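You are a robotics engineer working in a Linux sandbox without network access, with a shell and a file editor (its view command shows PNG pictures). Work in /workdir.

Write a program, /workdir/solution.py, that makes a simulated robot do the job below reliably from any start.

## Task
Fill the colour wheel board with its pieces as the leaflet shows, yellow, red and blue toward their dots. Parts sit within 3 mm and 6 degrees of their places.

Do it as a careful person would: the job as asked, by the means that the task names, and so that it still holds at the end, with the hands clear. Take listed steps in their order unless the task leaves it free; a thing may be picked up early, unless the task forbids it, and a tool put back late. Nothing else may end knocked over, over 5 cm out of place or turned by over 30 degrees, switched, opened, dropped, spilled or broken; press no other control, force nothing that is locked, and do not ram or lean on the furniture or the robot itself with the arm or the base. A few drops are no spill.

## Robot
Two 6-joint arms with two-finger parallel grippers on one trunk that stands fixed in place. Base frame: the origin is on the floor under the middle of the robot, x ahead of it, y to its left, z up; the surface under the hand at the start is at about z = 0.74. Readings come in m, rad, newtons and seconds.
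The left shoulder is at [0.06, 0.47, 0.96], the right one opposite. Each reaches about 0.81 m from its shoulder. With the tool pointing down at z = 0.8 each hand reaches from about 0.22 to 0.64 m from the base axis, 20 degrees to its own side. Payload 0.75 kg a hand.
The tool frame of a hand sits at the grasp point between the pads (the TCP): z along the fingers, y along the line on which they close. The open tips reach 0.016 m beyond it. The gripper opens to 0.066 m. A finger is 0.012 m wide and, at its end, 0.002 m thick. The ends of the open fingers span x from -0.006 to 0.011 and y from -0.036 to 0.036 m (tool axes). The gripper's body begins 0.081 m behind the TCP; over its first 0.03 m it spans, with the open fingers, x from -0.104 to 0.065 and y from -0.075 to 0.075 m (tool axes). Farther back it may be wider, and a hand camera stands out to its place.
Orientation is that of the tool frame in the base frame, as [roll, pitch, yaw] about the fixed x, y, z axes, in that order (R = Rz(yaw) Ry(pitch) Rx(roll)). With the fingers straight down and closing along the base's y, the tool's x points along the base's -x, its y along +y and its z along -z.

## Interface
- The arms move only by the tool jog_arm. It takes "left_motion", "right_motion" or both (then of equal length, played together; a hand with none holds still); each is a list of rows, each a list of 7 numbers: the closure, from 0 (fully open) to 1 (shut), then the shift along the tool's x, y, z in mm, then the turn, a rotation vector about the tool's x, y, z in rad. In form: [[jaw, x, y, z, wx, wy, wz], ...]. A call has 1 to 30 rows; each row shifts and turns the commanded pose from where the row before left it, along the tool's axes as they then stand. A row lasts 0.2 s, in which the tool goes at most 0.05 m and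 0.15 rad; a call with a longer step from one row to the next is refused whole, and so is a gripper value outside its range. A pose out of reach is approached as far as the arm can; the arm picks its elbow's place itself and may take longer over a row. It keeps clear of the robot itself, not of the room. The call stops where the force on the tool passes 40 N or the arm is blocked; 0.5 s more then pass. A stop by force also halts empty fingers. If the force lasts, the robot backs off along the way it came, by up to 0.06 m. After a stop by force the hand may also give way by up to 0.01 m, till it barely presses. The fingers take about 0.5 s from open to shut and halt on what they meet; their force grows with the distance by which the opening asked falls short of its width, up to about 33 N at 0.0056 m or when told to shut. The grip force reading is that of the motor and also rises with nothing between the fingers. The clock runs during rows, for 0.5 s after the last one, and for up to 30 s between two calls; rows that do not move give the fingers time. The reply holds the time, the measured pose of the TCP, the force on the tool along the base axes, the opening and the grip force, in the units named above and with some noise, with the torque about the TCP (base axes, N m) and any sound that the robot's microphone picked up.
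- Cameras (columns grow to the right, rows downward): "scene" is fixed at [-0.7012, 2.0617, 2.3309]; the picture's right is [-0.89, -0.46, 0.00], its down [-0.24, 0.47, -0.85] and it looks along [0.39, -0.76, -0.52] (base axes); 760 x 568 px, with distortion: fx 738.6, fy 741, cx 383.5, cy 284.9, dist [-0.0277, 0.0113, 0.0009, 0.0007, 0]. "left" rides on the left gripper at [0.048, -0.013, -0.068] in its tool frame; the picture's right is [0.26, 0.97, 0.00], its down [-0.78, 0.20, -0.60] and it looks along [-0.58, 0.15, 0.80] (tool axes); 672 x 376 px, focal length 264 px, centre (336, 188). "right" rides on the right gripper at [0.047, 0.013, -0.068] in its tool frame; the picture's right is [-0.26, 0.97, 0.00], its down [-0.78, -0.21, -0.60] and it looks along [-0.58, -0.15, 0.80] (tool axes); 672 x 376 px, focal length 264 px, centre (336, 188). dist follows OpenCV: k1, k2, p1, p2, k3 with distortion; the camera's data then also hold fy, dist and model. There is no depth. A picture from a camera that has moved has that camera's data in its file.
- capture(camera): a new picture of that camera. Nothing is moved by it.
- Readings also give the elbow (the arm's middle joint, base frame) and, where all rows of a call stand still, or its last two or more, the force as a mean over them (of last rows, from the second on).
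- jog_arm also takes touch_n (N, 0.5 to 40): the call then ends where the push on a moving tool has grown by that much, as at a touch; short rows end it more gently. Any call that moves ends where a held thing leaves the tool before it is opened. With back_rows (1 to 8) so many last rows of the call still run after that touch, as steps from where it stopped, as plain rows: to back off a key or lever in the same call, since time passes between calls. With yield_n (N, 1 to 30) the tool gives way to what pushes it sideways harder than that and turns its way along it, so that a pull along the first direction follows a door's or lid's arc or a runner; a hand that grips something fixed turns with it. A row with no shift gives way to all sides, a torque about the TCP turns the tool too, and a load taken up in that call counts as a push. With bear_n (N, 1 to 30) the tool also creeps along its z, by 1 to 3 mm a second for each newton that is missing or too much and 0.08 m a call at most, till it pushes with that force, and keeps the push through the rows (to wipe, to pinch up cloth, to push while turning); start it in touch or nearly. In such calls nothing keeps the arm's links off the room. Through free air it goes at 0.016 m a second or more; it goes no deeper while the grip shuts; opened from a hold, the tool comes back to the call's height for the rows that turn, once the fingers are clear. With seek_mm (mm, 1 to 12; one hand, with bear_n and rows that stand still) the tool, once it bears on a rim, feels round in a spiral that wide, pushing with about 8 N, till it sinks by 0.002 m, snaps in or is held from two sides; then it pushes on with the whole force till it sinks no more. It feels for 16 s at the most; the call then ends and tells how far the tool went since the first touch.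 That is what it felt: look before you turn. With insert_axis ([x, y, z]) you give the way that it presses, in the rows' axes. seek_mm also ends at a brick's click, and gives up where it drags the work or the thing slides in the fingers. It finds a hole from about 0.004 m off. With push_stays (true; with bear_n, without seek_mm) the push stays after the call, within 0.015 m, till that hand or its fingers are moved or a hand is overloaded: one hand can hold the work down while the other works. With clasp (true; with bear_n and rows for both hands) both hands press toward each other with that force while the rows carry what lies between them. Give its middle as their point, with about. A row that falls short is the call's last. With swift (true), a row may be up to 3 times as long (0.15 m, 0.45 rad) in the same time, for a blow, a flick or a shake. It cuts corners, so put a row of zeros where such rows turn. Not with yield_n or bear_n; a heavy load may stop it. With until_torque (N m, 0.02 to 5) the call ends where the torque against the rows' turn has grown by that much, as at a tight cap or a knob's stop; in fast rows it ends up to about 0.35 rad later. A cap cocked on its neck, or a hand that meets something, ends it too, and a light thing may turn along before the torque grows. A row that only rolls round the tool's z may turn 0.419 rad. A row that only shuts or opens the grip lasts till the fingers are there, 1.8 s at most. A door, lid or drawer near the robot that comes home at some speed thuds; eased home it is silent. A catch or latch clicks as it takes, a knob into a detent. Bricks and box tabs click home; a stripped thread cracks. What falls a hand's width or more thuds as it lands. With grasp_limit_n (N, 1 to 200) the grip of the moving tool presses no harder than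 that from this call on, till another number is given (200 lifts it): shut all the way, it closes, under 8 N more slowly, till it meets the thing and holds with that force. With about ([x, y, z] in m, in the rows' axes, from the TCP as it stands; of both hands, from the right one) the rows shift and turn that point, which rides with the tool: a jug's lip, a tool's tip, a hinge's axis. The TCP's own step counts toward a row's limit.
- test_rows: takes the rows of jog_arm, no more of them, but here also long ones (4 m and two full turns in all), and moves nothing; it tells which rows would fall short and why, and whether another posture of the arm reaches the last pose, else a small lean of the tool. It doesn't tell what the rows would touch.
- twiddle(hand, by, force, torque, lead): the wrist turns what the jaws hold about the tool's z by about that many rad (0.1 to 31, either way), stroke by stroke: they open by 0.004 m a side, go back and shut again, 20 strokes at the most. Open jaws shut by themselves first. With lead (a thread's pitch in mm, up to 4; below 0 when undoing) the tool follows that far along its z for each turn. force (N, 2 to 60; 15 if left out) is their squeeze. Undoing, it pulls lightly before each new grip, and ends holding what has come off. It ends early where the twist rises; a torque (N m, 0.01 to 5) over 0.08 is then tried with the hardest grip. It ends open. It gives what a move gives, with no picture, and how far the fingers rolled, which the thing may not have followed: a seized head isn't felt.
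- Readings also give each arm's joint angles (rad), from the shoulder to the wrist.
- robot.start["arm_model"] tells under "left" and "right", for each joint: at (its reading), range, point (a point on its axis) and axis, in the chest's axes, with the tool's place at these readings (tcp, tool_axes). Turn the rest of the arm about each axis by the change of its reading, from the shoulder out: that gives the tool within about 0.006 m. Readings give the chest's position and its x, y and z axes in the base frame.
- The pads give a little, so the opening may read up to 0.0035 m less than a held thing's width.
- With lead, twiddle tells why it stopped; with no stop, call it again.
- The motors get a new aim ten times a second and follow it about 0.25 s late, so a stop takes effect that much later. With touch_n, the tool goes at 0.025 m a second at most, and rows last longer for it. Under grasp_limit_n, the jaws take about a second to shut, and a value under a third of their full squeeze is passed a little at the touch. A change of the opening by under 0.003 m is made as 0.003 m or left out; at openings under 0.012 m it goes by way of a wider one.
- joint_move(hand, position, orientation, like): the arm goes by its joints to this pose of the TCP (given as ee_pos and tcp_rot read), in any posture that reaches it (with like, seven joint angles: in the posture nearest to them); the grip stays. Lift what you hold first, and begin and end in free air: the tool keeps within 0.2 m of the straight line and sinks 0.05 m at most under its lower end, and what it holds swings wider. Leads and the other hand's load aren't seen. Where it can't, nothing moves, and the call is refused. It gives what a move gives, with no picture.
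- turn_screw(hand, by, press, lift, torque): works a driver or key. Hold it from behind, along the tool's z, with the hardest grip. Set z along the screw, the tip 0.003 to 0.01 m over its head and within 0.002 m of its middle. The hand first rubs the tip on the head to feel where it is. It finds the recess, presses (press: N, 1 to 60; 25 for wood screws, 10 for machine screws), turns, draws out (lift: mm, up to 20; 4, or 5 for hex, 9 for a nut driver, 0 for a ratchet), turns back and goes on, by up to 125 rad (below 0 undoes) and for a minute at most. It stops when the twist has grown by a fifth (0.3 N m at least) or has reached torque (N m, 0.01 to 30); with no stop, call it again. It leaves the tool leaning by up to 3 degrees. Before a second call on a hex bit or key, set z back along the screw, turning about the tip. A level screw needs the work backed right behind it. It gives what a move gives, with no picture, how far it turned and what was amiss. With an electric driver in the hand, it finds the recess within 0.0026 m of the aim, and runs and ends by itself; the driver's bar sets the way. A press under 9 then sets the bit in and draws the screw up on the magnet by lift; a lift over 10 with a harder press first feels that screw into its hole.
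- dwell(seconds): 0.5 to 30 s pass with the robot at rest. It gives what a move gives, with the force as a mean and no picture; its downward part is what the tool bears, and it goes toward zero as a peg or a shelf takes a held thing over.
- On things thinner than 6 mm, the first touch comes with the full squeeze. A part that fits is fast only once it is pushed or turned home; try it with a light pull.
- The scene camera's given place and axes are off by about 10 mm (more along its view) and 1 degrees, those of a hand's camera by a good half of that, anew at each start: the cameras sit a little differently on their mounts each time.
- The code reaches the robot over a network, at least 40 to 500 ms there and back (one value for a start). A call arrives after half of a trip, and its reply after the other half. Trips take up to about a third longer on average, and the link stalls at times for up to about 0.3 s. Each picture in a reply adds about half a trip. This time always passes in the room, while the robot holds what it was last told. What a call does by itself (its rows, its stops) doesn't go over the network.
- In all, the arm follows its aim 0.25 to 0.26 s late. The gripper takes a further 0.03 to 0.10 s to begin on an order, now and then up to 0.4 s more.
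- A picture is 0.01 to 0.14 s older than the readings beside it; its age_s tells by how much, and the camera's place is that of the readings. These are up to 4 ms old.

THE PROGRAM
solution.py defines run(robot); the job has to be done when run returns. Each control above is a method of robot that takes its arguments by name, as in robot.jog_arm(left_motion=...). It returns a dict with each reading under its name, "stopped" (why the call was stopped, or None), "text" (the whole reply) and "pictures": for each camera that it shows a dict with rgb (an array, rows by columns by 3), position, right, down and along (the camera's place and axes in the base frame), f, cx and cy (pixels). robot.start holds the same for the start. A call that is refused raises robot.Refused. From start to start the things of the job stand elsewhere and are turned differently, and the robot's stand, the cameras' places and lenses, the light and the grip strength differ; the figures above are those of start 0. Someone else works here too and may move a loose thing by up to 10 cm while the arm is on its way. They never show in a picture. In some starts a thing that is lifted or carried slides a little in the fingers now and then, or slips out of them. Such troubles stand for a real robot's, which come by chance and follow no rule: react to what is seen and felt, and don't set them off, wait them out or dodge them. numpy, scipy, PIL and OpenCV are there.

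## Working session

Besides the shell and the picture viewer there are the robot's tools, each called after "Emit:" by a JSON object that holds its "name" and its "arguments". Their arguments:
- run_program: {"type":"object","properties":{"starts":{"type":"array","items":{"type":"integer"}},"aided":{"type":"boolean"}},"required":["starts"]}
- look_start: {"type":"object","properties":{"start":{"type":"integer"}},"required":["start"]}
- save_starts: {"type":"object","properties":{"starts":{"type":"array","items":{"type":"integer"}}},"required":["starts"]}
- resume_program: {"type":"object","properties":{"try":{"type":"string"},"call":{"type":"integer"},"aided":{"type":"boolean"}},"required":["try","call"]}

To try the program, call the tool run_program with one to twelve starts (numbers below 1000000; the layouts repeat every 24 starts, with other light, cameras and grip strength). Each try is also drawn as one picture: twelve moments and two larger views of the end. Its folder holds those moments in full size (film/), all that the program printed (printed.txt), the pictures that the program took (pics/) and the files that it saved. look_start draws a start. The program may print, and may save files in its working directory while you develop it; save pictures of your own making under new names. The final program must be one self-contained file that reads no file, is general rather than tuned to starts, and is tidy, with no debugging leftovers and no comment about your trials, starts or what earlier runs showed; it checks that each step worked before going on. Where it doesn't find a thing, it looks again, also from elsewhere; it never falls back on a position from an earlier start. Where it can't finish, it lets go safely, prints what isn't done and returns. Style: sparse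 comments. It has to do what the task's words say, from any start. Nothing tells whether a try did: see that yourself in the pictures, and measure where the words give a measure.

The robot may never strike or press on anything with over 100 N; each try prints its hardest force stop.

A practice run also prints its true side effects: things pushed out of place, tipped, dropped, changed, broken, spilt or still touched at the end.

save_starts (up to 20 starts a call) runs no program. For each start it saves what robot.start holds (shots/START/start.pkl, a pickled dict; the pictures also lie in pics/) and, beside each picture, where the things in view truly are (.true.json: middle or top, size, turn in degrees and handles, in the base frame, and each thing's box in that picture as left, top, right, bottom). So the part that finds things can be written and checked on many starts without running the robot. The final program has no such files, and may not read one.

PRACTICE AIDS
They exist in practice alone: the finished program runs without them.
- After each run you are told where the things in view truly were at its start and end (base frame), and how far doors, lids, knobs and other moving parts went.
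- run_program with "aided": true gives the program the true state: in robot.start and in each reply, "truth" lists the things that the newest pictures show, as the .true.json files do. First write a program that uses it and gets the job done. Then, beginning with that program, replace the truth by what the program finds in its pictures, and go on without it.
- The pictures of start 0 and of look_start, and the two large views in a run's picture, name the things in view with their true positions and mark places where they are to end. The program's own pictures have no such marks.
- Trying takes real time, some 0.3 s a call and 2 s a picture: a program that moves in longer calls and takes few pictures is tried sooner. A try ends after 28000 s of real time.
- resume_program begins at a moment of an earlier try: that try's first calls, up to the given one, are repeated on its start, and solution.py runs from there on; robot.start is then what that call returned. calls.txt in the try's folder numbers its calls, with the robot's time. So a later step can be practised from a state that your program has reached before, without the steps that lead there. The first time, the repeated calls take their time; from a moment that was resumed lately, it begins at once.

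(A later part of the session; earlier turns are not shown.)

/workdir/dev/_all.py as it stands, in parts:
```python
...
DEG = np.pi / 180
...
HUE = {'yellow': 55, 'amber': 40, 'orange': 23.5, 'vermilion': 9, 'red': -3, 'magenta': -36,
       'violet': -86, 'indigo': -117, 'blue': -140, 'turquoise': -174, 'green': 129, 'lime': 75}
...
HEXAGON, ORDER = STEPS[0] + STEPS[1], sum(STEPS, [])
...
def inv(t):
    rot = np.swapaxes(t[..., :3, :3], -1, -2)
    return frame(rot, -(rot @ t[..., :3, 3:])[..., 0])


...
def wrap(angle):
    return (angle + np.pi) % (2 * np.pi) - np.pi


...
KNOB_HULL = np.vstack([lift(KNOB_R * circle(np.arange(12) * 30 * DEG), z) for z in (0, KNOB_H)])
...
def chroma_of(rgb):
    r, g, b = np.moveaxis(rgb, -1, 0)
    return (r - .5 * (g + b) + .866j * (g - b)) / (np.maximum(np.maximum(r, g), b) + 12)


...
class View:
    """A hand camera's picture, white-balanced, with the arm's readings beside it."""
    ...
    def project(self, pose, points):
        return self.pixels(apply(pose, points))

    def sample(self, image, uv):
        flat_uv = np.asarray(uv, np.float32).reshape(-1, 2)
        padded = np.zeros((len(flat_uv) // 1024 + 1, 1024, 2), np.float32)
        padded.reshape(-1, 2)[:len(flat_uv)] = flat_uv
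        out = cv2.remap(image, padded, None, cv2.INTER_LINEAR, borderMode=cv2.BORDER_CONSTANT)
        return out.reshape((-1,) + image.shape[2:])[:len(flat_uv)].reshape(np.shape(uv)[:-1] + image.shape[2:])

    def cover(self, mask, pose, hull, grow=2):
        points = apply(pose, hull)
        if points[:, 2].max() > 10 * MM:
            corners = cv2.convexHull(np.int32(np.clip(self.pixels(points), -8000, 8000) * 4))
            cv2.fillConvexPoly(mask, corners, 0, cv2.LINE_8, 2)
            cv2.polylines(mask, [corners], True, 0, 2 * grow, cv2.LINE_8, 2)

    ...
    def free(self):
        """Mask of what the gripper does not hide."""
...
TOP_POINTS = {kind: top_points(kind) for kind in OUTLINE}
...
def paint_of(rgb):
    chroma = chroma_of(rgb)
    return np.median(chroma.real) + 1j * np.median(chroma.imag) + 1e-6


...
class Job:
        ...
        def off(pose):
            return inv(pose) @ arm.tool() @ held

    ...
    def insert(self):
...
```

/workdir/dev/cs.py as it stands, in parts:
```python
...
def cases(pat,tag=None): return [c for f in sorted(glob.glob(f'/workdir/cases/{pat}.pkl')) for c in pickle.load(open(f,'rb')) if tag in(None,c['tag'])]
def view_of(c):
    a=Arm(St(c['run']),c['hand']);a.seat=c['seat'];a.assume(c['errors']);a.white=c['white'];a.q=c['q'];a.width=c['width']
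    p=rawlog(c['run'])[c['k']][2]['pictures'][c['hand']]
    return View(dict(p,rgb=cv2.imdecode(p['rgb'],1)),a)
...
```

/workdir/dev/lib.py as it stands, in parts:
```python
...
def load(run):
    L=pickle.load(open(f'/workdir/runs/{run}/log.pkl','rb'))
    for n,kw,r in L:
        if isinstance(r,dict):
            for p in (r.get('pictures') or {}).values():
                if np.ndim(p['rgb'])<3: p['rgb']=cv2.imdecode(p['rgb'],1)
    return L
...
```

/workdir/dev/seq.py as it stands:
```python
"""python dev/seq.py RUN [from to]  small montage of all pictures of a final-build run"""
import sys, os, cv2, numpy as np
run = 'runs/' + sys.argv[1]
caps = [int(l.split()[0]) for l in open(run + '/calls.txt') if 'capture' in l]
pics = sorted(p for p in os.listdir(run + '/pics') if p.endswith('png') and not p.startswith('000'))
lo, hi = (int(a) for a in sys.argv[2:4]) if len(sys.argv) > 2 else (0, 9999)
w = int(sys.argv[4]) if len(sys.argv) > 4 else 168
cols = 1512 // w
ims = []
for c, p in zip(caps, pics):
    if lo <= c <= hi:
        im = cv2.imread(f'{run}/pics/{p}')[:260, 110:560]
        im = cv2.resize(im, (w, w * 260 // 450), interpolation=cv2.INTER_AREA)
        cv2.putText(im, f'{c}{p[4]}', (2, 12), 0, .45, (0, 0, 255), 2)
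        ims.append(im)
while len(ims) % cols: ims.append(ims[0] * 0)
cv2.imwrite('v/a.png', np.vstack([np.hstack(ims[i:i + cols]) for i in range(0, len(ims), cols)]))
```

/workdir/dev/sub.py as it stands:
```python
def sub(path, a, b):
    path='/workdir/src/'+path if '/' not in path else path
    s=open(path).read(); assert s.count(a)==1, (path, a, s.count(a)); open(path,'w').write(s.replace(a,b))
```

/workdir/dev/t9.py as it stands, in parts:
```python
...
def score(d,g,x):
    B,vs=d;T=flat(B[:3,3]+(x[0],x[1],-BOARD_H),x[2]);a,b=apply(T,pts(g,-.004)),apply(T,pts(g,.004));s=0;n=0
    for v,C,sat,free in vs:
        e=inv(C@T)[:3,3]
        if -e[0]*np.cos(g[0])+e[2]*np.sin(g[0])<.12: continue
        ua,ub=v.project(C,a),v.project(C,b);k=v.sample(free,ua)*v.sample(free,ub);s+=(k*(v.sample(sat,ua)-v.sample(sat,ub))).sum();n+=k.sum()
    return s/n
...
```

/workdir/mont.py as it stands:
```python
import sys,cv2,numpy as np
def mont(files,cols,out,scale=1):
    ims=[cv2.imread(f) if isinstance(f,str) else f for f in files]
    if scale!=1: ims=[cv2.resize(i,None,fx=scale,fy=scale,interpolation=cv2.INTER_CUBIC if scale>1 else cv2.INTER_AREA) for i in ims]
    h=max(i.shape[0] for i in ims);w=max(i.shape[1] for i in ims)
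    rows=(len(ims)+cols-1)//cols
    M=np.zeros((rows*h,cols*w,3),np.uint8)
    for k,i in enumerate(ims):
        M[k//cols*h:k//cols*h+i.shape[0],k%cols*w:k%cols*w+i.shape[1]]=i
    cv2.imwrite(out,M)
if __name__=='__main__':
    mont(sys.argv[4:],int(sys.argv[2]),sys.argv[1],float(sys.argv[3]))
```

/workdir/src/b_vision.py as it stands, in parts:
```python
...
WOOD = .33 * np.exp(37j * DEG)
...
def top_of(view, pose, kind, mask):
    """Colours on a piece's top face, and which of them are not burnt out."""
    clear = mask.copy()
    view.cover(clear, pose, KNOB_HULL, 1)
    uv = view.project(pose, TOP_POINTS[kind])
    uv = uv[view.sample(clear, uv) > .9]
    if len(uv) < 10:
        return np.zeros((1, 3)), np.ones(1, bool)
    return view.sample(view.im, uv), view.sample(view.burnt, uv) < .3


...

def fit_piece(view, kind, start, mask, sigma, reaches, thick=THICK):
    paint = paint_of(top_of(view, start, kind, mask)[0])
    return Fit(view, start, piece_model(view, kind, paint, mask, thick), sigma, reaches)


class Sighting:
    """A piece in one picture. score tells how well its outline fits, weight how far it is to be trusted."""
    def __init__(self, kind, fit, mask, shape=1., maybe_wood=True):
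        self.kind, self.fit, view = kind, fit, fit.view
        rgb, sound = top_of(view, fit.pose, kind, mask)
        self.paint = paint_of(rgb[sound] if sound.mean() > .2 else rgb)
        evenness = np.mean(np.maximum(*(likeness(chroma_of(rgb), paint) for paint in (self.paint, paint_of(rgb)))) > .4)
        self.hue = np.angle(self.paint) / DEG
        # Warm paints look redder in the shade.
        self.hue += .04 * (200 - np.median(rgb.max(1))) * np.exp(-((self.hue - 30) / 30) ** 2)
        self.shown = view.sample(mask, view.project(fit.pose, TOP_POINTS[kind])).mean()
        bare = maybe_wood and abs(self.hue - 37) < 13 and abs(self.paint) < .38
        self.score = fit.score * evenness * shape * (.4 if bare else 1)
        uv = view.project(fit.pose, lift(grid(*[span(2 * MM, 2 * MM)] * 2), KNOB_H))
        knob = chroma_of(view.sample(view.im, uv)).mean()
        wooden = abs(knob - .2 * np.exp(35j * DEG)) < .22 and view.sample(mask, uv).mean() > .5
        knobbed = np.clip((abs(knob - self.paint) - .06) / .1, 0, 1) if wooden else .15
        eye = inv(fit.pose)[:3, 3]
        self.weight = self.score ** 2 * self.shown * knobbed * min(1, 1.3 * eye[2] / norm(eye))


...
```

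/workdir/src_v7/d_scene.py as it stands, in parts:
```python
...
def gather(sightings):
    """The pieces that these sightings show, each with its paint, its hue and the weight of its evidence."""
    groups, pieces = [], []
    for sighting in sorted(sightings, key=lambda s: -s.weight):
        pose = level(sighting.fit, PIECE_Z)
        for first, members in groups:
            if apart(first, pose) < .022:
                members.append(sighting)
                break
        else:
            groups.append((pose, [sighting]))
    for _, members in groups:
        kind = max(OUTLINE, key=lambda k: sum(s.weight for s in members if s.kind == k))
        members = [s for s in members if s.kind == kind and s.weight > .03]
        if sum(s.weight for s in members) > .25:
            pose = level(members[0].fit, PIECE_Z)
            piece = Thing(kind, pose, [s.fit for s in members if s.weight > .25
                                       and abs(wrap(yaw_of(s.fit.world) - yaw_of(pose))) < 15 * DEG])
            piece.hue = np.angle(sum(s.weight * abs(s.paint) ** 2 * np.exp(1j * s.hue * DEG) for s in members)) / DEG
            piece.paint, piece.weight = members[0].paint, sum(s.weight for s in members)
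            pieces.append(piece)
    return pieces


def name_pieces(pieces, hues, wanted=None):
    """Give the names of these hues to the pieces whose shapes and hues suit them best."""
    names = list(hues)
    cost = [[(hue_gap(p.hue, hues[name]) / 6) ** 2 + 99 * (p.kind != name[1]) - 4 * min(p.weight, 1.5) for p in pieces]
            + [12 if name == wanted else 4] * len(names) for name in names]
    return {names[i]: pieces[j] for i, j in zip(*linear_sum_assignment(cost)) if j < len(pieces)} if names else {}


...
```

```bash
cd /workdir && cat > dev/col.py <<'E'
import sys; sys.path.insert(0, '/workdir/dev')
from lib import *
class A: 
    q = np.zeros(6)
def runs(pattern='*'):
    for f in sorted(glob.glob(f'/workdir/cases/col/{pattern}.pkl')):
        out, views, T = pickle.load(open(f, 'rb')); V = {}
        for k, d in views.items():
            a = A(); a.white, a.mount, a.width = np.float32(d['white']), d['mount'], d['width']; a.hand = k.split('_')[1][:-4] if k.endswith('png') else k.split('_')[1]
            raw = cv2.imdecode(d['raw'], 1)
            V[k] = View(dict(rgb=raw, f=d['f'], cx=d['centre'][0] + .5, cy=d['centre'][1] + .5), a); V[k].raw = np.float32(raw); V[k].mask = V[k].free()
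        yield os.path.basename(f)[:-4], out, V, T
E
cat > dev/col1.py <<'E'
from col import *
rows=[]
for run,out,V,T in runs():
    for o in out:
        if o['true'] and o['true'][1]==o['kind'] and o['weight']>.1:
            v=V[o['file']]; clear=v.mask.copy(); v.cover(clear,o['pose'],KNOB_HULL,1)
            uv=v.project(o['pose'],TOP_POINTS[o['kind']]); uv=uv[v.sample(clear,uv)>.9]
            if len(uv)<10: continue
            raw=v.sample(v.raw,uv); eye=inv(o['pose'])[:3,3]
            rows.append((run,o['file'],o['true'],o['hue'],o['weight'],raw,v.sample(v.im,uv),v.sample(v.burnt,uv),norm(eye),eye[2]/norm(eye),v.arm.white,v.burnt[:200].mean()))
pickle.dump(rows,open('/workdir/cases/col_rows.pkl','wb'))
E
cd dev && OMP_NUM_THREADS=1 python col1.py && cd .. && python - <<'E'
import sys; sys.path.insert(0,'dev')
from lib import *
rows=pickle.load(open('cases/col_rows.pkl','rb')); print(len(rows))
bins=[0,120,150,180,210,230,242,249,252,256]
for col in HUE:
    R=[r for r in rows if r[2][0]==col]
    lv=np.array([np.median(r[5].max(1)) for r in R]); h=np.array([np.angle(paint_of(r[6]))/DEG for r in R]); h=wrap((h-HUE[col])*DEG)/DEG
    print('%-10s'%col,' '.join('%5.1f±%3.1f(%3d)'%(np.median(h[m]),h[m].std(),m.sum()) if m.sum()>1 else ' '*14 for m in [(lv>=a)&(lv<b) for a,b in zip(bins,bins[1:])]))
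print('sat')
for col in HUE:
    R=[r for r in rows if r[2][0]==col]
    s=np.array([abs(paint_of(r[6])) for r in R]); print('%-10s'%col,np.percentile(s,[5,25,50,75,95]), np.median([np.median(r[6],0) for r in R],0))
E
```

```text
Traceback (most recent call last):
  File "/workdir/dev/col1.py", line 3, in <module>
    for run,out,V,T in runs():
                       ~~~~^^
  File "/workdir/dev/col.py", line 12, in runs
    yield os.path.basename(f)[:-4], out, V, T
          ^^
NameError: name 'os' is not defined. Did you forget to import 'os'?
```

```bash
cd /workdir && sed -i 's/^import sys; /import sys, os; /' dev/col.py && cd dev && OMP_NUM_THREADS=1 python col1.py && cd .. && python - <<'E'
import sys; sys.path.insert(0,'dev')
from lib import *
rows=pickle.load(open('cases/col_rows.pkl','rb')); print(len(rows))
bins=[0,120,150,180,210,230,242,249,252,256]
for col in HUE:
    R=[r for r in rows if r[2][0]==col]
    lv=np.array([np.median(r[5].max(1)) for r in R]); h=np.array([np.angle(paint_of(r[6]))/DEG for r in R]); h=wrap((h-HUE[col])*DEG)/DEG
    print('%-10s'%col,' '.join('%5.1f±%3.1f(%3d)'%(np.median(h[m]),h[m].std(),m.sum()) if m.sum()>1 else ' '*14 for m in [(lv>=a)&(lv<b) for a,b in zip(bins,bins[1:])]))
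print('sat')
for col in HUE:
    R=[r for r in rows if r[2][0]==col]
    s=np.array([abs(paint_of(r[6])) for r in R]); print('%-10s'%col,np.percentile(s,[5,25,50,75,95]), np.median([np.median(r[6],0) for r in R],0))
E
```

```text
6111
yellow      -4.5±0.8( 15)  -3.7±1.2( 17)  -3.2±1.2( 17)  -2.3±1.3(103)  -1.6±1.4(219)  -0.9±1.3(148)  -0.7±1.4( 94)  -0.2±1.9( 38)   4.0±4.5(198)
amber       -5.6±1.3( 19)  -5.3±2.7( 14)  -3.7±1.5( 22)  -1.8±2.4( 45)   0.5±2.0( 85)   1.2±1.7( 56)   1.8±2.2( 39)   2.0±1.8( 13)   5.1±8.5( 48)
orange      -7.0±0.9( 13)  -5.8±1.6( 24)  -4.2±1.8( 30)  -0.5±2.3(135)   0.4±2.2(242)   0.5±2.4(138)   0.6±2.3( 79)   1.9±2.3( 43)   3.9±4.3(133)
vermilion   -3.4±1.8( 33)  -2.8±2.6( 11)  -1.9±2.3( 26)  -0.6±1.7( 95)  -0.2±1.5( 89)   0.5±1.4( 44)   0.7±1.6( 30)   0.8±0.8(  7)   1.8±1.7( 28)
red         -1.4±1.5( 46)  -0.7±1.8( 37)   0.5±1.2(177)   0.8±0.9(270)   1.3±0.9(106)   1.2±1.0( 35)   0.8±1.0( 17)   0.6±0.8( 12)  -0.7±0.9(  9)
magenta     -3.4±2.6( 55)  -1.7±2.9( 18)   1.5±2.5( 95)   1.1±1.6(156)   1.0±1.5( 44)   1.4±2.3( 24)  -2.3±2.3(  7)  -4.4±6.2(  4)  -5.1±4.9(  6)
violet      -6.6±5.2( 41)   1.4±2.3(142)   0.7±2.6(145)   0.6±2.6( 54)  -1.0±3.1(  3)                                                            
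indigo      -0.7±1.8(115)  -0.5±2.1(152)  -0.2±2.0( 54)  -0.7±2.2( 12)  -3.9±2.1(  4)                                                            
blue         2.9±1.0( 42)   1.4±1.5( 45)  -0.4±1.7(147)  -0.8±2.2(349)   0.1±2.3(152)   0.5±2.6( 38)   1.0±2.4( 19)  -2.1±2.7(  6)  -2.5±3.1( 21)
turquoise    2.7±2.2( 39)  -1.3±1.4( 71)  -1.1±1.8(126)  -0.7±1.5( 83)  -0.2±0.9( 14)   1.0±1.4(  4)  -0.4±0.3(  3)                              
green       -1.1±5.3( 50)  -2.8±3.6(176)  -3.5±3.9(100)  -4.5±4.1( 22)                                                                           
lime         5.9±2.0( 43)   2.8±3.1( 14)   0.9±2.8( 44)   0.9±1.8(149)  -0.5±2.0( 82)  -0.2±2.5( 22)  -1.3±1.3(  6)  -0.7±1.5(  2)  -4.4±4.6(  9)
sat
yellow     [0.27 0.45 0.58 0.66 0.72] [230.9  214.1   81.39]
amber      [0.39 0.48 0.57 0.64 0.7 ] [222.17 172.05  65.38]
orange     [0.34 0.47 0.57 0.63 0.67] [222.98 133.6   67.33]
vermilion  [0.38 0.55 0.61 0.66 0.69] [208.65  86.96  60.35]
red        [0.35 0.51 0.61 0.66 0.71] [187.14  57.53  64.8 ]
magenta    [0.3  0.43 0.5  0.54 0.57] [184.12  68.1  137.16]
violet     [0.23 0.37 0.44 0.47 0.49] [121.15  70.57 155.07]
indigo     [0.19 0.29 0.42 0.47 0.51] [ 73.37  70.17 133.  ]
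blue       [0.31 0.45 0.56 0.59 0.62] [ 64.4  117.27 200.99]
turquoise  [0.21 0.34 0.45 0.57 0.64] [ 80.18 158.59 165.49]
green      [0.21 0.35 0.44 0.48 0.52] [ 68.29 138.74  77.75]
lime       [0.26 0.39 0.5  0.57 0.63] [165.11 194.31  72.82]
```

```bash
cd /workdir && python dev/seq.py 030_start5250 41 600 168
```

```text
(no output)
```

View /workdir/v/a.png

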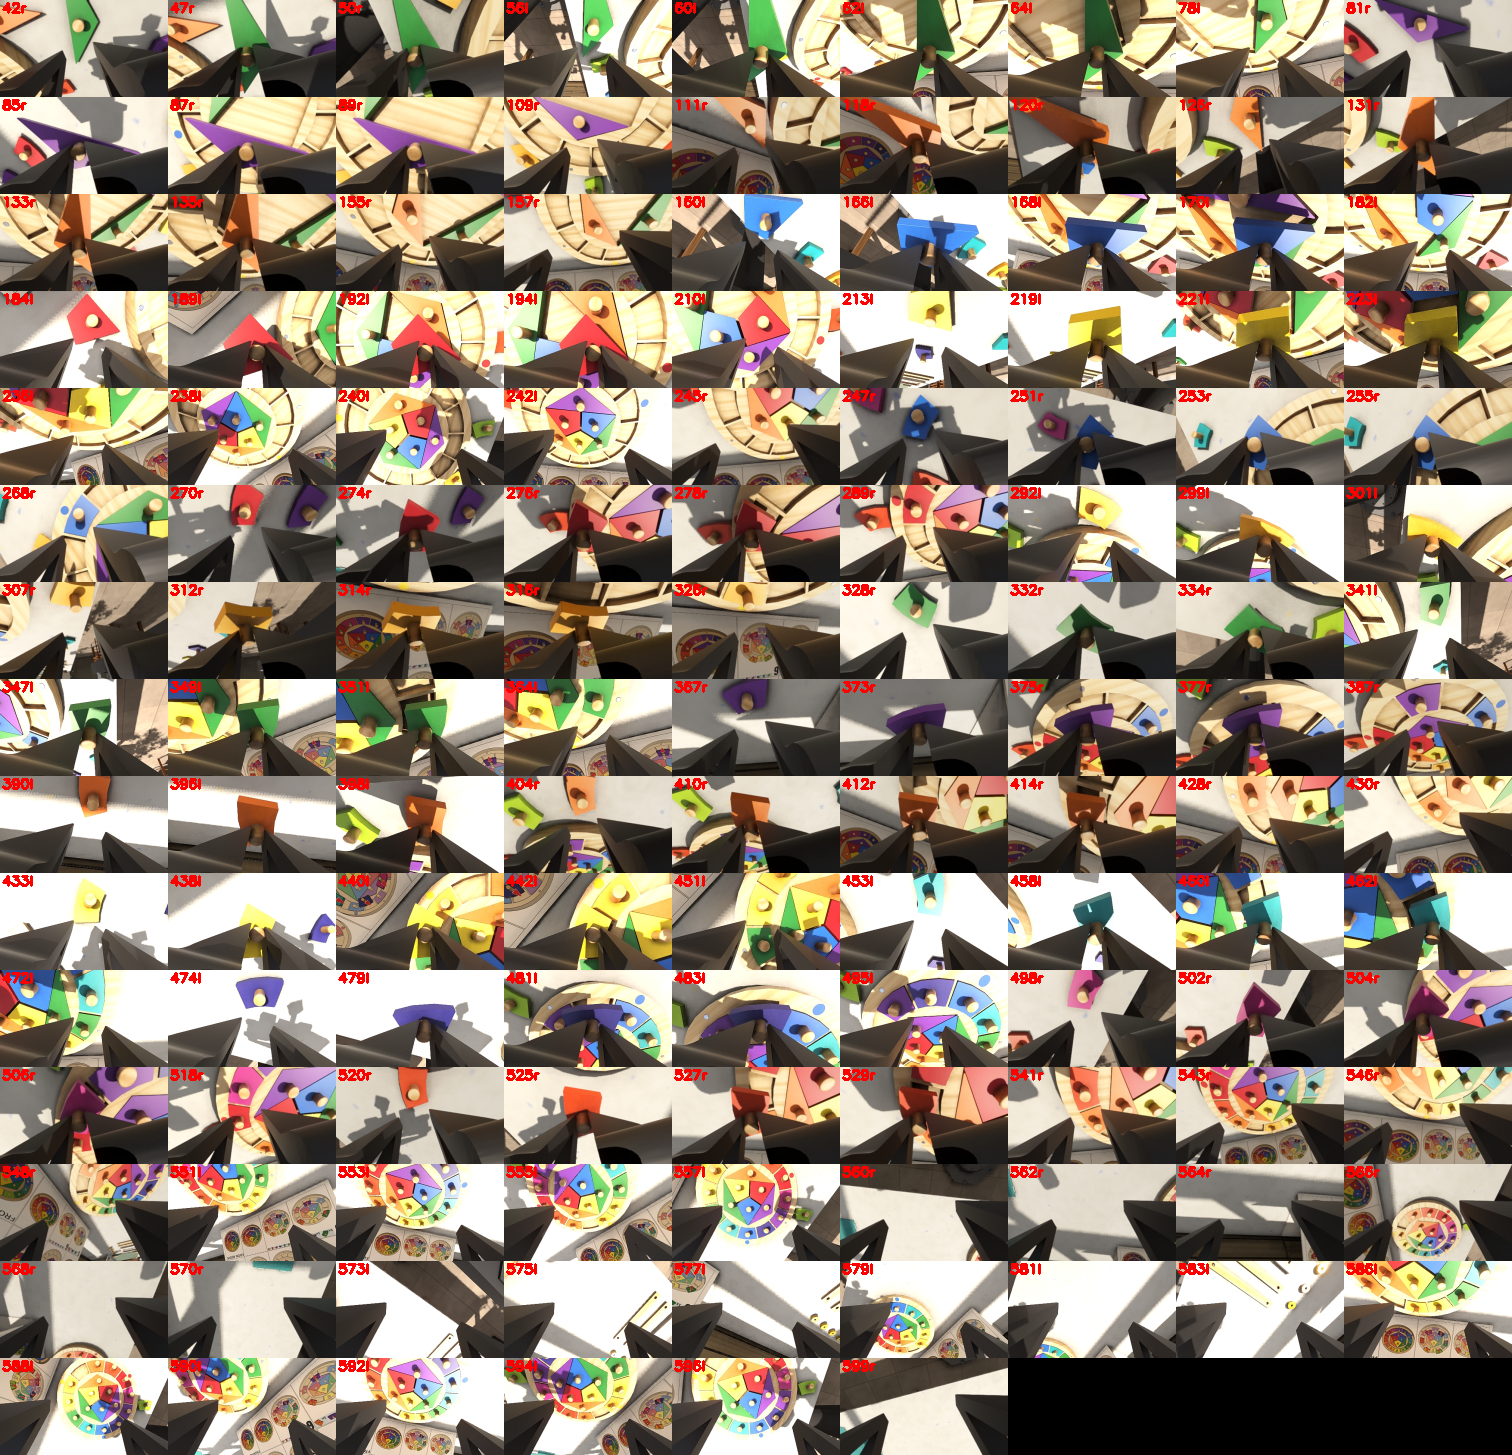

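```bash
cd /workdir && ls cases | head -30; cat dev/dump.py; sed -n 1,30p dev/gl.py; python - <<'E'
import sys; sys.path.insert(0,'dev')
from lib import *
rows=pickle.load(open('cases/col_rows.pkl','rb'))
bins=[0,150,180,200,215,225,235,242,247,251,256]
print(bins)
for lo,hi in ((.1,.3),(.3,.6),(.6,1.01)):
  print('burnt share',lo,hi)
  for col in ('orange','amber','yellow','lime'):
    R=[r for r in rows if r[2][0]==col and lo<=r[7].mean()<hi]
    if not R: continue
    lv=np.concatenate([r[5].max(1) for r in R]); ch=np.concatenate([chroma_of(r[6]) for r in R]); h=np.angle(ch)/DEG-HUE[col]
    print('%-7s'%col,' '.join('%4.0f/%3.0f/%3.0f(%4d)'%(*np.percentile(h[m],[10,50,90]),m.sum()) if m.sum()>5 else ' '*18 for m in [(lv>=a)&(lv<b) for a,b in zip(bins,bins[1:])]))
E
```

```text
013_start0.pkl
013_start14.pkl
013_start18.pkl
013_start21.pkl
013_start5.pkl
013_start6.pkl
017_start22.pkl
019_start67.pkl
024_start2172.pkl
col
col_rows.pkl
# replay a run with the program that made it; dump vision cases
import sys,pickle,json,cv2,numpy as np,glob,os
RUN,srcdir=sys.argv[1],sys.argv[2]
exec(''.join(open(f).read() for f in sorted(glob.glob(f'/workdir/{srcdir}/[a-y]_*.py'))))
L=pickle.load(open(f'/workdir/runs/{RUN}/log.pkl','rb'))
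class Refused(Exception): pass
class End(BaseException): pass
def dec(r):
    if isinstance(r,dict) and r.get('pictures'): return dict(r,pictures={c:dict(p,rgb=cv2.imdecode(p['rgb'],1)) for c,p in r['pictures'].items()})
    return r
class Replay:
    Refused=Refused
    def __init__(s): s.start=dec(L[0][2]);s.k=0
    def _next(s,name):
        s.k+=1
        if s.k>=len(L) or L[s.k][0]!=name: raise End(s.k)
        if isinstance(L[s.k][2],str): raise Refused(L[s.k][2])
        return dec(L[s.k][2])
    def capture(s,**kw): return s._next('capture')
    def joint_move(s,**kw): return s._next('joint_move')
    def jog_arm(s,**kw): return s._next('jog_arm')
R=Replay();C=[]
DEVS = np.array([1e3, 1e3, 1e3, 57.3, 57.3, 57.3])
def truth_of(n): return None
_vi=View.__init__
def vi(s,p,a):
    s.k=R.k;s.white0=a.white.copy();_vi(s,p,a)
View.__init__=vi
def note(tag,fit=None,*a):
    if tag in('held','board','pick','seated','search'):
        fr=sys._getframe(1).f_locals
        view=fr['view'];arm=view.arm
        c=dict(run=RUN,tag=tag,k=view.k,hand=arm.hand,errors=arm.errors.copy(),seat=arm.seat.copy(),white=view.white0,q=view.q,width=view.width,name=J.name,
               truth={t['name']:t for t in L[view.k][2].get('truth') or []},held=None if J.holder is not arm else J.held.copy(),
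               board=J.board.pose.copy(),placed={n:p.pose.copy() for n,p in J.placed.items()},loose={n:p.pose.copy() for n,p in J.loose.items()},
               paints=dict(J.paints),hues=dict(J.hues),pose=fit.pose if fit else None,score=fit.score if fit else None)
        if tag=='board': c['start']=fr['start']
        if tag=='pick': c['guess']=fr['piece'].pose
        if tag=='seated': c.update(place=fr['place'],name=sys._getframe(2).f_locals['name'],sunk=fr['sunk'].fit.pose,free=fr['free'].fit.pose,boardfit=sys._getframe(2).f_locals['fit'].pose)
        C.append(c)
J=Job(R)
try: J.work()
except End as e: print('end',e)
print(RUN,R.k,len(L),len(C))
pickle.dump(C,open(f'cases/{RUN}.pkl','wb'))
import resource; print('MB', resource.getrusage(0).ru_maxrss//1024)
import sys; sys.path.insert(0, '/workdir/dev')
from cs import *
class J(Job):
    def __init__(s, c, v):
        s.board = Thing('board', c['board']); s.placed = {n: Thing(n[1], p) for n, p in c['placed'].items()}
        s.loose = {n: Thing(n[1], p) for n, p in c['loose'].items()}; s.hues, s.paints, s.name = c['hues'], c['paints'], c['name']
        s.holder, s.held = (v.arm, c['held']) if c['held'] is not None else (None, None)
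        s.leaflet = Leaflet(s.board); s.last_seen = {}
for run in sys.argv[1:]:
    B, P = [], []
    for c in cases(run):
        if c['tag'] not in ('board', 'pick'): continue
        v = view_of(c); j = J(c, v)
        if c['tag'] == 'board':
            f = j.board_in(v, v.pose @ c['start'])
            B.append((c['score'], f.score if f else 0, norm(untwist(inv(c['pose']) @ f.pose)[:3]) * 1e3 if f else 99))
        else:
            try: s = j.sight(v, c['name']); P.append((c['score'], s.score, norm(untwist(inv(c['pose']) @ s.fit.pose)[:3]) * 1e3)); t = f'{s.score:.2f}'
            except Setback: t = 'LOST'
            if t == 'LOST': print(c['k'], c['name'], t, end='; ')
    print('\n', run, 'board old/new/moved', np.percentile(B, [0, 10, 50, 100], axis=0).T.round(2).tolist(), 'pick', np.percentile(P, [0, 10, 50, 100], axis=0).T.round(2).tolist())
[0, 150, 180, 200, 215, 225, 235, 242, 247, 251, 256]
burnt share 0.1 0.3
orange    -7/ -5/ -4( 559)   -6/ -4/ -2( 371)   -4/ -3/ -1( 179)   -5/ -2/  0( 157)   -4/ -2/  1( 234)   -4/ -1/  1( 567)   -3/  0/  3(1211)   -2/  1/  4(1564)   -1/  2/  5(2314)   -2/  2/  5(1443)
amber    -10/ -6/ -4( 411)   -6/ -4/ -2( 358)   -4/ -3/ -1(  76)   -3/ -1/  0(  63)  -85/ -1/  1(  76)   -3/ -0/  1( 136)   -2/  1/  3( 274)   -2/  2/  5( 601)   -1/  2/  6( 838)    1/  4/  9( 506)
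yellow    -5/ -3/ -1( 562)   -4/ -3/ -2( 237)   -4/ -3/ -3( 326)   -4/ -3/ -2( 201)   -4/ -2/ -2( 204)   -4/ -2/ -1( 358)   -3/ -2/ -1( 789)   -3/ -1/  0(1999)   -2/ -1/  2(2502)   -2/ -1/  2(1171)
lime      -3/  7/ 10(  35)   -1/  5/  8(  28)  -10/ -0/  6(  17)  -13/ -1/  4(  19)   -6/ -0/  6(  22)   -7/ -1/  5(  55)   -1/  1/  6(  90)   -3/ -0/  7(  45)   -2/  3/  6(  55)  -18/  2/ 10(  98)
burnt share 0.3 0.6
orange    -7/ -5/ -4( 567)   -6/ -4/ -2( 297)   -5/ -3/ -0( 187)   -5/ -3/  1( 188)   -4/ -2/  1( 210)   -4/ -1/  2( 449)   -3/  1/  3(1106)   -2/  1/  4(1905)   -3/  2/  4(2856)   -1/  3/  5(5967)
amber     -7/ -5/ -4( 147)   -6/ -4/ -1( 146)   -5/ -3/ -0( 135)   -4/ -2/  0( 108)   -3/ -1/  1( 100)   -2/ -0/  1( 234)   -1/  1/  2( 355)   -0/  1/  3( 486)    1/  2/  4( 872)    1/  3/  7(1821)
yellow    -6/ -5/ -3( 270)   -4/ -3/ -3( 178)   -4/ -3/ -2( 244)   -4/ -3/ -2( 198)   -4/ -2/ -1( 164)   -4/ -2/ -1( 279)   -3/ -2/ -0( 475)   -3/ -1/  0(1387)   -2/ -0/  2(3429)   -2/  0/  2(4143)
lime      -0/  3/  5(  61)   -0/  2/  3(  23)   -1/  2/  5(  16)   -1/ -0/  2(  59)   -1/ -1/  2(  22)   -2/ -0/  2(  29)   -2/  0/  3(  27)   -2/  0/  1(  64)   -2/  1/  1(  84)   -8/ -3/  2( 328)
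burnt share 0.6 1.01
orange    -7/ -6/ -3( 660)   -6/ -4/ -2( 504)   -5/ -2/ -1( 277)   -5/ -2/  1( 237)   -4/ -1/  1( 199)   -3/ -1/  2( 283)   -3/  1/  3( 425)   -2/  2/  8(1075)   -1/  3/  8(2663)    0/  4/ 11(21736)
amber     -7/ -5/ -4( 215)   -6/ -4/ -1( 178)   -4/ -2/  0( 101)   -3/ -1/  3(  75)   -2/ -1/  6(  70)   -2/ -0/  5(  78)   -2/  0/  6( 102)   -1/  1/  8( 180)    0/  3/ 15( 475)    2/  7/ 25(5796)
yellow    -6/ -5/ -4( 669)   -5/ -4/ -3( 805)   -4/ -3/ -1( 609)   -4/ -2/ -0( 470)   -3/ -2/  1( 420)   -3/ -1/  2( 555)   -2/ -0/  3( 580)   -2/ -0/  3( 918)   -2/  0/  5(2466)    0/  4/ 11(42576)
lime       1/  4/  6(  37)    1/  4/  7(  15)    1/  3/  6(  12)   -0/  2/  5(  11)   -5/ -1/  2(   7)                      -2/ -0/  1(  10)   -2/  0/  5(  25)   -6/ -3/  4(  55)  -11/ -6/ -0(1244)
```

```bash
cd /workdir && cat dev/cs.py && diff -rq src src_v7; export OMP_NUM_THREADS=1; ls runs | grep ^029 | timeout 570 xargs -P 2 -I{} python dev/dump.py {} src_v7
```

```text
from lib import *
import copy,functools,os
@functools.lru_cache(8)
def rawlog(run): return pickle.load(open(f'/workdir/runs/{run}/log.pkl','rb'))
class St:
    Refused=Refused
    def __init__(s,run): s.start=rawlog(run)[0][2]
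    def joint_move(s,**k): raise Refused()
def cases(pat,tag=None): return [c for f in sorted(glob.glob(f'/workdir/cases/{pat}.pkl')) for c in pickle.load(open(f,'rb')) if tag in(None,c['tag'])]
def view_of(c):
    a=Arm(St(c['run']),c['hand']);a.seat=c['seat'];a.assume(c['errors']);a.white=c['white'];a.q=c['q'];a.width=c['width']
    p=rawlog(c['run'])[c['k']][2]['pictures'][c['hand']]
    return View(dict(p,rgb=cv2.imdecode(p['rgb'],1)),a)
def arm_of(c):
    a=Arm(St(c['run']),c['hand']);a.seat=c['seat'];a.assume(c['errors']);a.q=c['q'];a.width=c['width'];return a
CEN={'segment':-1.1,'kite':5.85,'triangle':5.75}
def tr(c,name=None):
    return c['truth'].get(' '.join(name or c['name']))
def vs_truth(c,world,name=None):
    name=name or c['name'];t=tr(c,name)
    if not t: return None
    cen=apply(world,np.array([[CEN[name[1]]*MM,0,3.5*MM]]))[0]
    d=world[:3,:3].T@(cen-t['centre'])*1e3
    return np.r_[d,wrap(np.arctan2(world[1,0],world[0,0])-(t['yaw']+90)*DEG)/DEG,lean_of(world)/DEG-t['tilt']]
def draw(im,v,pose,kind,col,sc=1):
    poly(im,v,pose,lift(OUTLINE[kind]),col,sc);poly(im,v,pose,KNOB_R*RING+KNOB_H*UP,col,sc)
def sheet(ims,n,name='v/s.png'):
    ims=list(ims)
    while len(ims)%n: ims.append(ims[0]*0)
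    cv2.imwrite(name,np.vstack([np.hstack(ims[i:i+n]) for i in range(0,len(ims),n)]))
029_start1444 526 528 191
MB 370
029_start2172 552 554 190
MB 380
029_start2900 542 544 195
MB 371
029_start3140 543 545 198
MB 378
Violet triangle: it does not lie as it should in its pocket.
029_start3382 565 567 206
MB 372
Yellow segment: it is not where it was.
Yellow segment: it does not lie as it should in its pocket.
Yellow segment: it is not where it was.
Indigo segment: it does not sit in the fingers as it did.
Amber segment: it does not lie as it should in its pocket.
Amber segment: it does not sit in the fingers as it did.
Amber segment: it does not lie as it should in its pocket.
029_start3261 792 794 274
MB 652
029_start3503 557 559 199
MB 379
Indigo segment: it does not sit in the fingers as it did.
029_start3624 594 596 210
MB 522
```

```bash
cd /workdir && grep -n -E "hues|\.hue\b|hue_gap|paints|burnt" src/*.py | cut -c1-190; sed -n 255,272p src/f_job.py
```

```text
src/b_vision.py:45:        self.burnt = (raw.max(2) > 250).astype(np.float32)
src/b_vision.py:46:        self.blank = self.burnt * (raw.min(2) > 150)
src/b_vision.py:130:        # Where the picture is burnt out, a missing edge says little.
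src/b_vision.py:254:    """Colours on a piece's top face, and which of them are not burnt out."""
src/b_vision.py:261:    return view.sample(view.im, uv), view.sample(view.burnt, uv) < .3
src/b_vision.py:282:        self.hue = np.angle(self.paint) / DEG
src/b_vision.py:283:        # Warm paints look redder in the shade.
src/b_vision.py:284:        self.hue += .04 * (200 - np.median(rgb.max(1))) * np.exp(-((self.hue - 30) / 30) ** 2)
src/b_vision.py:286:        bare = maybe_wood and abs(self.hue - 37) < 13 and abs(self.paint) < .38
src/d_scene.py:88:            score[k] += (np.clip(abs(chroma) - .3, 0, 1) * (hue_gap(np.angle(chroma) / DEG, HUE[colour]) < 14)).mean()
src/d_scene.py:92:def hue_gap(a, b):
src/d_scene.py:114:            piece.hue = np.angle(sum(s.weight * abs(s.paint) ** 2 * np.exp(1j * s.hue * DEG) for s in members)) / DEG
src/d_scene.py:120:def name_pieces(pieces, hues, wanted=None):
src/d_scene.py:121:    """Give the names of these hues to the pieces whose shapes and hues suit them best."""
src/d_scene.py:122:    names = list(hues)
src/d_scene.py:123:    cost = [[(hue_gap(p.hue, hues[name]) / 6) ** 2 + 99 * (p.kind != name[1]) - 4 * min(p.weight, 1.5) for p in pieces]
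src/f_job.py:22:        self.hues = {name: HUE[name[0]] for name in ORDER}
src/f_job.py:23:        self.paints = {name: .7 * np.exp(1j * hue * DEG) for name, hue in self.hues.items()}
src/f_job.py:102:        self.loose = name_pieces(pieces, self.hues)
src/f_job.py:105:            self.hues[name], self.paints[name] = piece.hue, piece.paint
src/f_job.py:158:        pieces, hues = gather(self.pieces_in(view)), {n: h for n, h in self.hues.items() if n not in self.placed}
src/f_job.py:161:                alike = piece.kind == known.kind and hue_gap(piece.hue, hues[name]) < 20
src/f_job.py:164:                    del hues[name]
src/f_job.py:166:        for name, piece in name_pieces(pieces, hues, wanted).items():
src/f_job.py:167:            if hue_gap(piece.hue, hues[name]) < (7 if name in self.loose else 20):
src/f_job.py:174:        mask, camera, paint = view.free(), view.pose, self.paints[name]
src/f_job.py:177:            if likeness(self.paints[other], paint) > .3:
src/f_job.py:189:                note('search', found[-1].fit, found[-1].score, found[-1].hue, found[-1].fit.world[:3, 3] * 1e3, lean_of(found[-1].fit.world) / DEG)  #DEV
src/f_job.py:190:        found = [s for s in found if s.score > .4 and s.shown > .5 and hue_gap(s.hue, self.hues[name]) < 18]
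src/f_job.py:264:            alike = sighting.kind == kind and hue_gap(sighting.hue, self.hues[name]) < 30
src/f_job.py:274:            free = search_piece(view, kind, self.paints[name], mask, start, np.diag([5 * MM] * 3 + [8 * DEG] * 3))
src/f_job.py:276:        note('pick', best.fit, len(seen), best in seen, merit(best), best.hue - self.hues[name], untwist(inv(piece.pose) @ best.fit.world) * DEVS)  #DEV
src/f_job.py:295:        if hue_gap(sighting.hue, self.hues[name]) < 15:
src/f_job.py:296:            self.paints[name] = sighting.paint
src/f_job.py:316:        sighting = fit_held(view, self.name[1], self.paints[self.name], self.held)
src/f_job.py:437:            sunk, free, more = fit_seated(view, name[1], place, self.paints[name], mask)

    def sight(self, view, name):
        """A loose piece in a close picture: as it was known to lie, or shifted on the table, or any way."""
        piece, kind, mask = self.loose[name], name[1], view.free()
        start, others = inv(view.pose) @ piece.pose, [p for n, p in self.standing().items() if n != name]

        def merit(sighting):
            pose = sighting.fit.world
            alone = all(apart(pose, other.pose) > .012 or abs(pose - other.pose)[2, 3] > .005 for other in others)
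            alike = sighting.kind == kind and hue_gap(sighting.hue, self.hues[name]) < 30
            return sighting.score * (alone and alike and sighting.shown > .4)

        sigma = [4 * MM] * 3 + [DEG + lean_of(piece.pose) / 2] * 2 + [5 * DEG]
        fit, on_table = fit_piece(view, kind, start, mask, sigma, (12, 8, 5, 3, 2, 1.5)), piece.pose[2, 3] == PIECE_Z
        seen = [Sighting(kind, fit, mask, maybe_wood=not on_table)]
        if on_table and merit(seen[0]) < .7:
            seen += self.pieces_in(view, piece.pose[:2, 3], (.03, .03))
        best = max(seen, key=merit)
```

```bash
cd /workdir && cat > dev/sub.py.tmp <<'E'
E
rm dev/sub.py.tmp; cat dev/sub.py; python - <<'E'
import sys; sys.path.insert(0,'dev')
from sub import sub
sub('b_vision.py', '''        self.burnt = (raw.max(2) > 250).astype(np.float32)
        self.blank = self.burnt * (raw.min(2) > 150)
''', '''        self.peak = raw.max(2)
        self.blank = np.float32((self.peak > 250) & (raw.min(2) > 150))
''')
sub('b_vision.py', '''"""Colours on a piece's top face, and which of them are not burnt out."""''', '''"""Colours on a piece's top face, and how near each is to burning out at 255."""''')
sub('b_vision.py', '''        return np.zeros((1, 3)), np.ones(1, bool)
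    return view.sample(view.im, uv), view.sample(view.burnt, uv) < .3
''', '''        return np.zeros((1, 3)), np.zeros(1)
    return view.sample(view.im, uv), view.sample(view.peak, uv)
''')
sub('b_vision.py', '''def fit_piece(view''', '''def tint_of(rgb, peak):
    """A hue as a complex number, the longer the surer. Burnt out, amber and lime both look yellow."""
    sound = (peak < 240) & (abs(chroma_of(rgb)) > .12)
    rgb = rgb[sound] if sound.sum() > 5 else rgb
    hue = np.angle(paint_of(rgb)) / DEG
    # Warm paints look redder in the shade.
    hue += .04 * (200 - np.median(rgb.max(1))) * np.exp(-((hue - 30) / 30) ** 2)
    return np.clip((sound.sum() - 5) / 25, .02, 1) * np.exp(1j * hue * DEG)


def tint_gap(tint, colour):
    """Degrees between a tint and a colour's hue, less what an unsure tint may be off."""
    gap = abs(wrap(np.angle(tint) - HUE[colour] * DEG)) / DEG
    return gap - np.minimum(.75 * gap, 22) * np.maximum(1 - abs(tint), 0)


def fit_piece(view''')
sub('b_vision.py', '''        rgb, sound = top_of(view, fit.pose, kind, mask)
        self.paint = paint_of(rgb[sound] if sound.mean() > .2 else rgb)
''', '''        rgb, peak = top_of(view, fit.pose, kind, mask)
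        self.paint, self.tint = paint_of(rgb[peak < 250] if np.mean(peak < 250) > .2 else rgb), tint_of(rgb, peak)
''')
sub('b_vision.py', '''        self.hue = np.angle(self.paint) / DEG
        # Warm paints look redder in the shade.
        self.hue += .04 * (200 - np.median(rgb.max(1))) * np.exp(-((self.hue - 30) / 30) ** 2)
''', '')
sub('b_vision.py', "bare = maybe_wood and abs(self.hue - 37) < 13 and abs(self.paint) < .38", "bare = maybe_wood and abs(np.angle(self.paint / WOOD)) < 13 * DEG and abs(self.paint) < .38")
E
cat > dev/col2.py <<'E'
from cs import *
res = {}
for c in cases('0[12]*'):
    if c['tag'] not in ('held', 'pick') or c['run'].startswith('013'): continue
    v = view_of(c); s = Sighting(c['name'][1], type('F', (), dict(view=v, pose=c['pose'], score=c['score']))(), v.free(), maybe_wood=False)
    if s.score < .3: continue
    first = c['tag'] == 'held' and last == 'pick'; last = c['tag']
    res.setdefault((c['name'][0], 'pick' if c['tag'] == 'pick' else 'held1' if first else 'held2'), []).append((wrap(np.angle(s.tint) - HUE[c['name'][0]] * DEG) / DEG, abs(s.tint), s.weight, s.score))
for col in HUE:
    print('%-10s' % col, end='')
    for t in ('pick', 'held1', 'held2'):
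        a = np.array(res[col, t]); m = a[:, 1] > .3
        print(t, '%3d/%3d' % (m.sum(), len(a)), '%5.1f %5.1f %5.1f %5.1f %5.1f' % tuple(np.percentile(a[m, 0], [0, 10, 50, 90, 100])), 'w%.2f' % np.median(a[:, 2]), end=' | ')
    print()
E
cd dev; sed -i 's/lru_cache(8)/lru_cache(1)/' cs.py; OMP_NUM_THREADS=1 python col2.py
```

```text
def sub(path, a, b):
    path='/workdir/src/'+path if '/' not in path else path
    s=open(path).read(); assert s.count(a)==1, (path, a, s.count(a)); open(path,'w').write(s.replace(a,b))
yellow    pick  30/ 30 -17.9  -3.6  -2.5  -1.5   3.5 w0.68 | held1  28/ 28 -17.5  -3.6  -2.0  -0.9  -0.6 w0.27 | held2  47/ 47 -18.1  -4.2  -1.8  -0.7   2.6 w0.25 | 
amber     pick  20/ 20  -3.7  -3.5  -1.1   1.9  13.0 w0.61 | held1  19/ 19  -4.5  -2.8  -0.6   2.5  14.0 w0.25 | held2  33/ 33  -3.5  -3.1  -0.8   2.1  14.0 w0.21 | 
orange    pick  28/ 29  -5.3  -4.3  -2.8  -0.4   2.5 w0.60 | held1  25/ 26  -4.3  -3.4  -2.3  -0.2   2.1 w0.30 | held2  46/ 46  -5.7  -3.4  -1.7   0.0   2.0 w0.27 | 
vermilion pick   9/  9  -3.4  -2.1  -0.7   1.2   1.3 w0.67 | held1   9/  9  -3.0  -1.6  -0.7   0.8   1.7 w0.34 | held2  16/ 18  -2.0  -1.1   0.3   0.9   1.0 w0.27 | 
red       pick  24/ 24  -2.3  -0.8   0.5   1.1   1.4 w0.71 | held1  23/ 23  -2.4  -2.0  -0.7   0.7   2.0 w0.33 | held2  42/ 42  -2.4  -1.9   0.2   1.6   1.7 w0.31 | 
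magenta   pick   9/  9  -4.2  -2.5  -0.8   1.2   1.2 w0.65 | held1   9/  9  -6.6  -5.2   0.5   1.5   3.0 w0.21 | held2  18/ 18 -11.7  -6.3  -0.7   1.6   2.0 w0.27 | 
violet    pick  23/ 23  -3.1  -1.3   2.1   4.1   5.0 w0.67 | held1  23/ 23 -11.2 -10.0  -1.5   3.5   4.5 w0.26 | held2  44/ 44 -12.1  -9.3  -2.9   2.7   2.8 w0.25 | 
indigo    pick  11/ 11  -2.2  -2.0   0.1   1.2   1.5 w0.48 | held1  11/ 11  -5.2  -1.8  -0.5   1.8   2.5 w0.17 | held2  23/ 23  -4.6  -3.6  -0.3   0.7   3.9 w0.17 | 
blue      pick  24/ 24  -3.1  -2.0  -0.2   3.0   3.3 w0.73 | held1  23/ 23  -2.4  -0.7   1.8   3.6   3.8 w0.29 | held2  43/ 43  -2.6  -1.6   0.7   3.6   4.1 w0.29 | 
turquoise pick  10/ 10  -2.4  -2.2  -1.3   3.9   4.7 w0.51 | held1  10/ 10  -2.4  -2.0   2.5   4.3   5.4 w0.21 | held2  19/ 19  -3.0  -2.8   3.9   4.7   5.1 w0.29 | 
green     pick  36/ 36  -6.7  -5.2   0.6   9.8  16.7 w0.62 | held1  33/ 33  -5.2  -2.8   1.0  10.5  18.6 w0.27 | held2  53/ 53  -6.3  -4.0  -0.9  10.1  15.9 w0.25 | 
lime      pick  11/ 11  -2.2  -1.0   2.0   4.1   4.1 w0.61 | held1  11/ 11  -1.4  -0.1   3.7   8.4   8.9 w0.29 | held2  19/ 20  -1.8  -1.2   3.7   6.7   8.0 w0.27 | 
```

```bash
cd /workdir && python - <<'E'
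import sys; sys.path.insert(0,'dev')
from sub import sub
sub('d_scene.py', '''            score[k] += (np.clip(abs(chroma) - .3, 0, 1) * (hue_gap(np.angle(chroma) / DEG, HUE[colour]) < 14)).mean()
    return score.argmax() if score.max() > 0 else None


def hue_gap(a, b):
    return abs(wrap((a - b) * DEG)) / DEG
''', '''            score[k] += (np.clip(abs(chroma) - .3, 0, 1) * (hue_gap(chroma, colour) < 14)).mean()
    return score.argmax() if score.max() > 0 else None
''')
sub('b_vision.py', '''def tint_gap(tint, colour):
    """Degrees between a tint and a colour's hue, less what an unsure tint may be off."""
    gap = abs(wrap(np.angle(tint) - HUE[colour] * DEG)) / DEG
    return gap - np.minimum(.75 * gap, 22) * np.maximum(1 - abs(tint), 0)
''', '''def hue_gap(chroma, colour):
    return abs(wrap(np.angle(chroma) - HUE[colour] * DEG)) / DEG


def tint_gap(tint, colour):
    """Degrees between a tint and a colour, less what an unsure tint may be off."""
    gap = hue_gap(tint, colour)
    return gap - min(.75 * gap, 22) * max(1 - abs(tint), 0)
''')
sub('d_scene.py', "each with its paint, its hue and", "each with its paint, its tint and")
sub('d_scene.py', '''            piece.hue = np.angle(sum(s.weight * abs(s.paint) ** 2 * np.exp(1j * s.hue * DEG) for s in members)) / DEG
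            piece.paint, piece.weight = members[0].paint, sum(s.weight for s in members)
''', '''            piece.paint, piece.weight = members[0].paint, sum(s.weight for s in members)
            shares = [s.weight * abs(s.paint) ** 2 for s in members]
            piece.tint = np.average([s.tint for s in members], weights=shares) * max(piece.weight, 1)
''')
sub('d_scene.py', '''def name_pieces(pieces, hues, wanted=None):
    """Give the names of these hues to the pieces whose shapes and hues suit them best."""
    names = list(hues)
    cost = [[(hue_gap(p.hue, hues[name]) / 6) ** 2 + 99''', '''def name_pieces(pieces, names, wanted=None):
    """Give these names to the pieces whose shapes and tints suit them best."""
    cost = [[(tint_gap(p.tint, name[0]) / 6) ** 2 + 99''')
sub('f_job.py', '''        self.hues = {name: HUE[name[0]] for name in ORDER}
        self.paints = {name: .7 * np.exp(1j * hue * DEG) for name, hue in self.hues.items()}
''', '''        self.paints = {name: .7 * np.exp(1j * HUE[name[0]] * DEG) for name in ORDER}
        self.tints = dict.fromkeys(ORDER, 0j)
''')
sub('f_job.py', "name_pieces(pieces, self.hues)", "name_pieces(pieces, ORDER)")
sub('f_job.py', "self.hues[name], self.paints[name] = piece.hue, piece.paint", "self.tints[name], self.paints[name] = piece.tint, piece.paint")
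E
sed -n 156,172p src/f_job.py
```

```text
    def recount(self, view, wanted):
        """Take note of the pieces that a picture shows in new places on the table."""
        pieces, hues = gather(self.pieces_in(view)), {n: h for n, h in self.hues.items() if n not in self.placed}
        for name, known in self.loose.items():
            for piece in pieces:
                alike = piece.kind == known.kind and hue_gap(piece.hue, hues[name]) < 20
                if alike and apart(piece.pose, known.pose) < .012:
                    pieces.remove(piece)
                    del hues[name]
                    break
        for name, piece in name_pieces(pieces, hues, wanted).items():
            if hue_gap(piece.hue, hues[name]) < (7 if name in self.loose else 20):
                self.loose[name] = piece
                self.strays = [stray for stray in self.strays if apart(stray.pose, piece.pose) > .015]
                note('recount', None, name, piece.pose[:2, 3] * 1e3, piece.weight)  #DEV

    def search(self, view, name):
```

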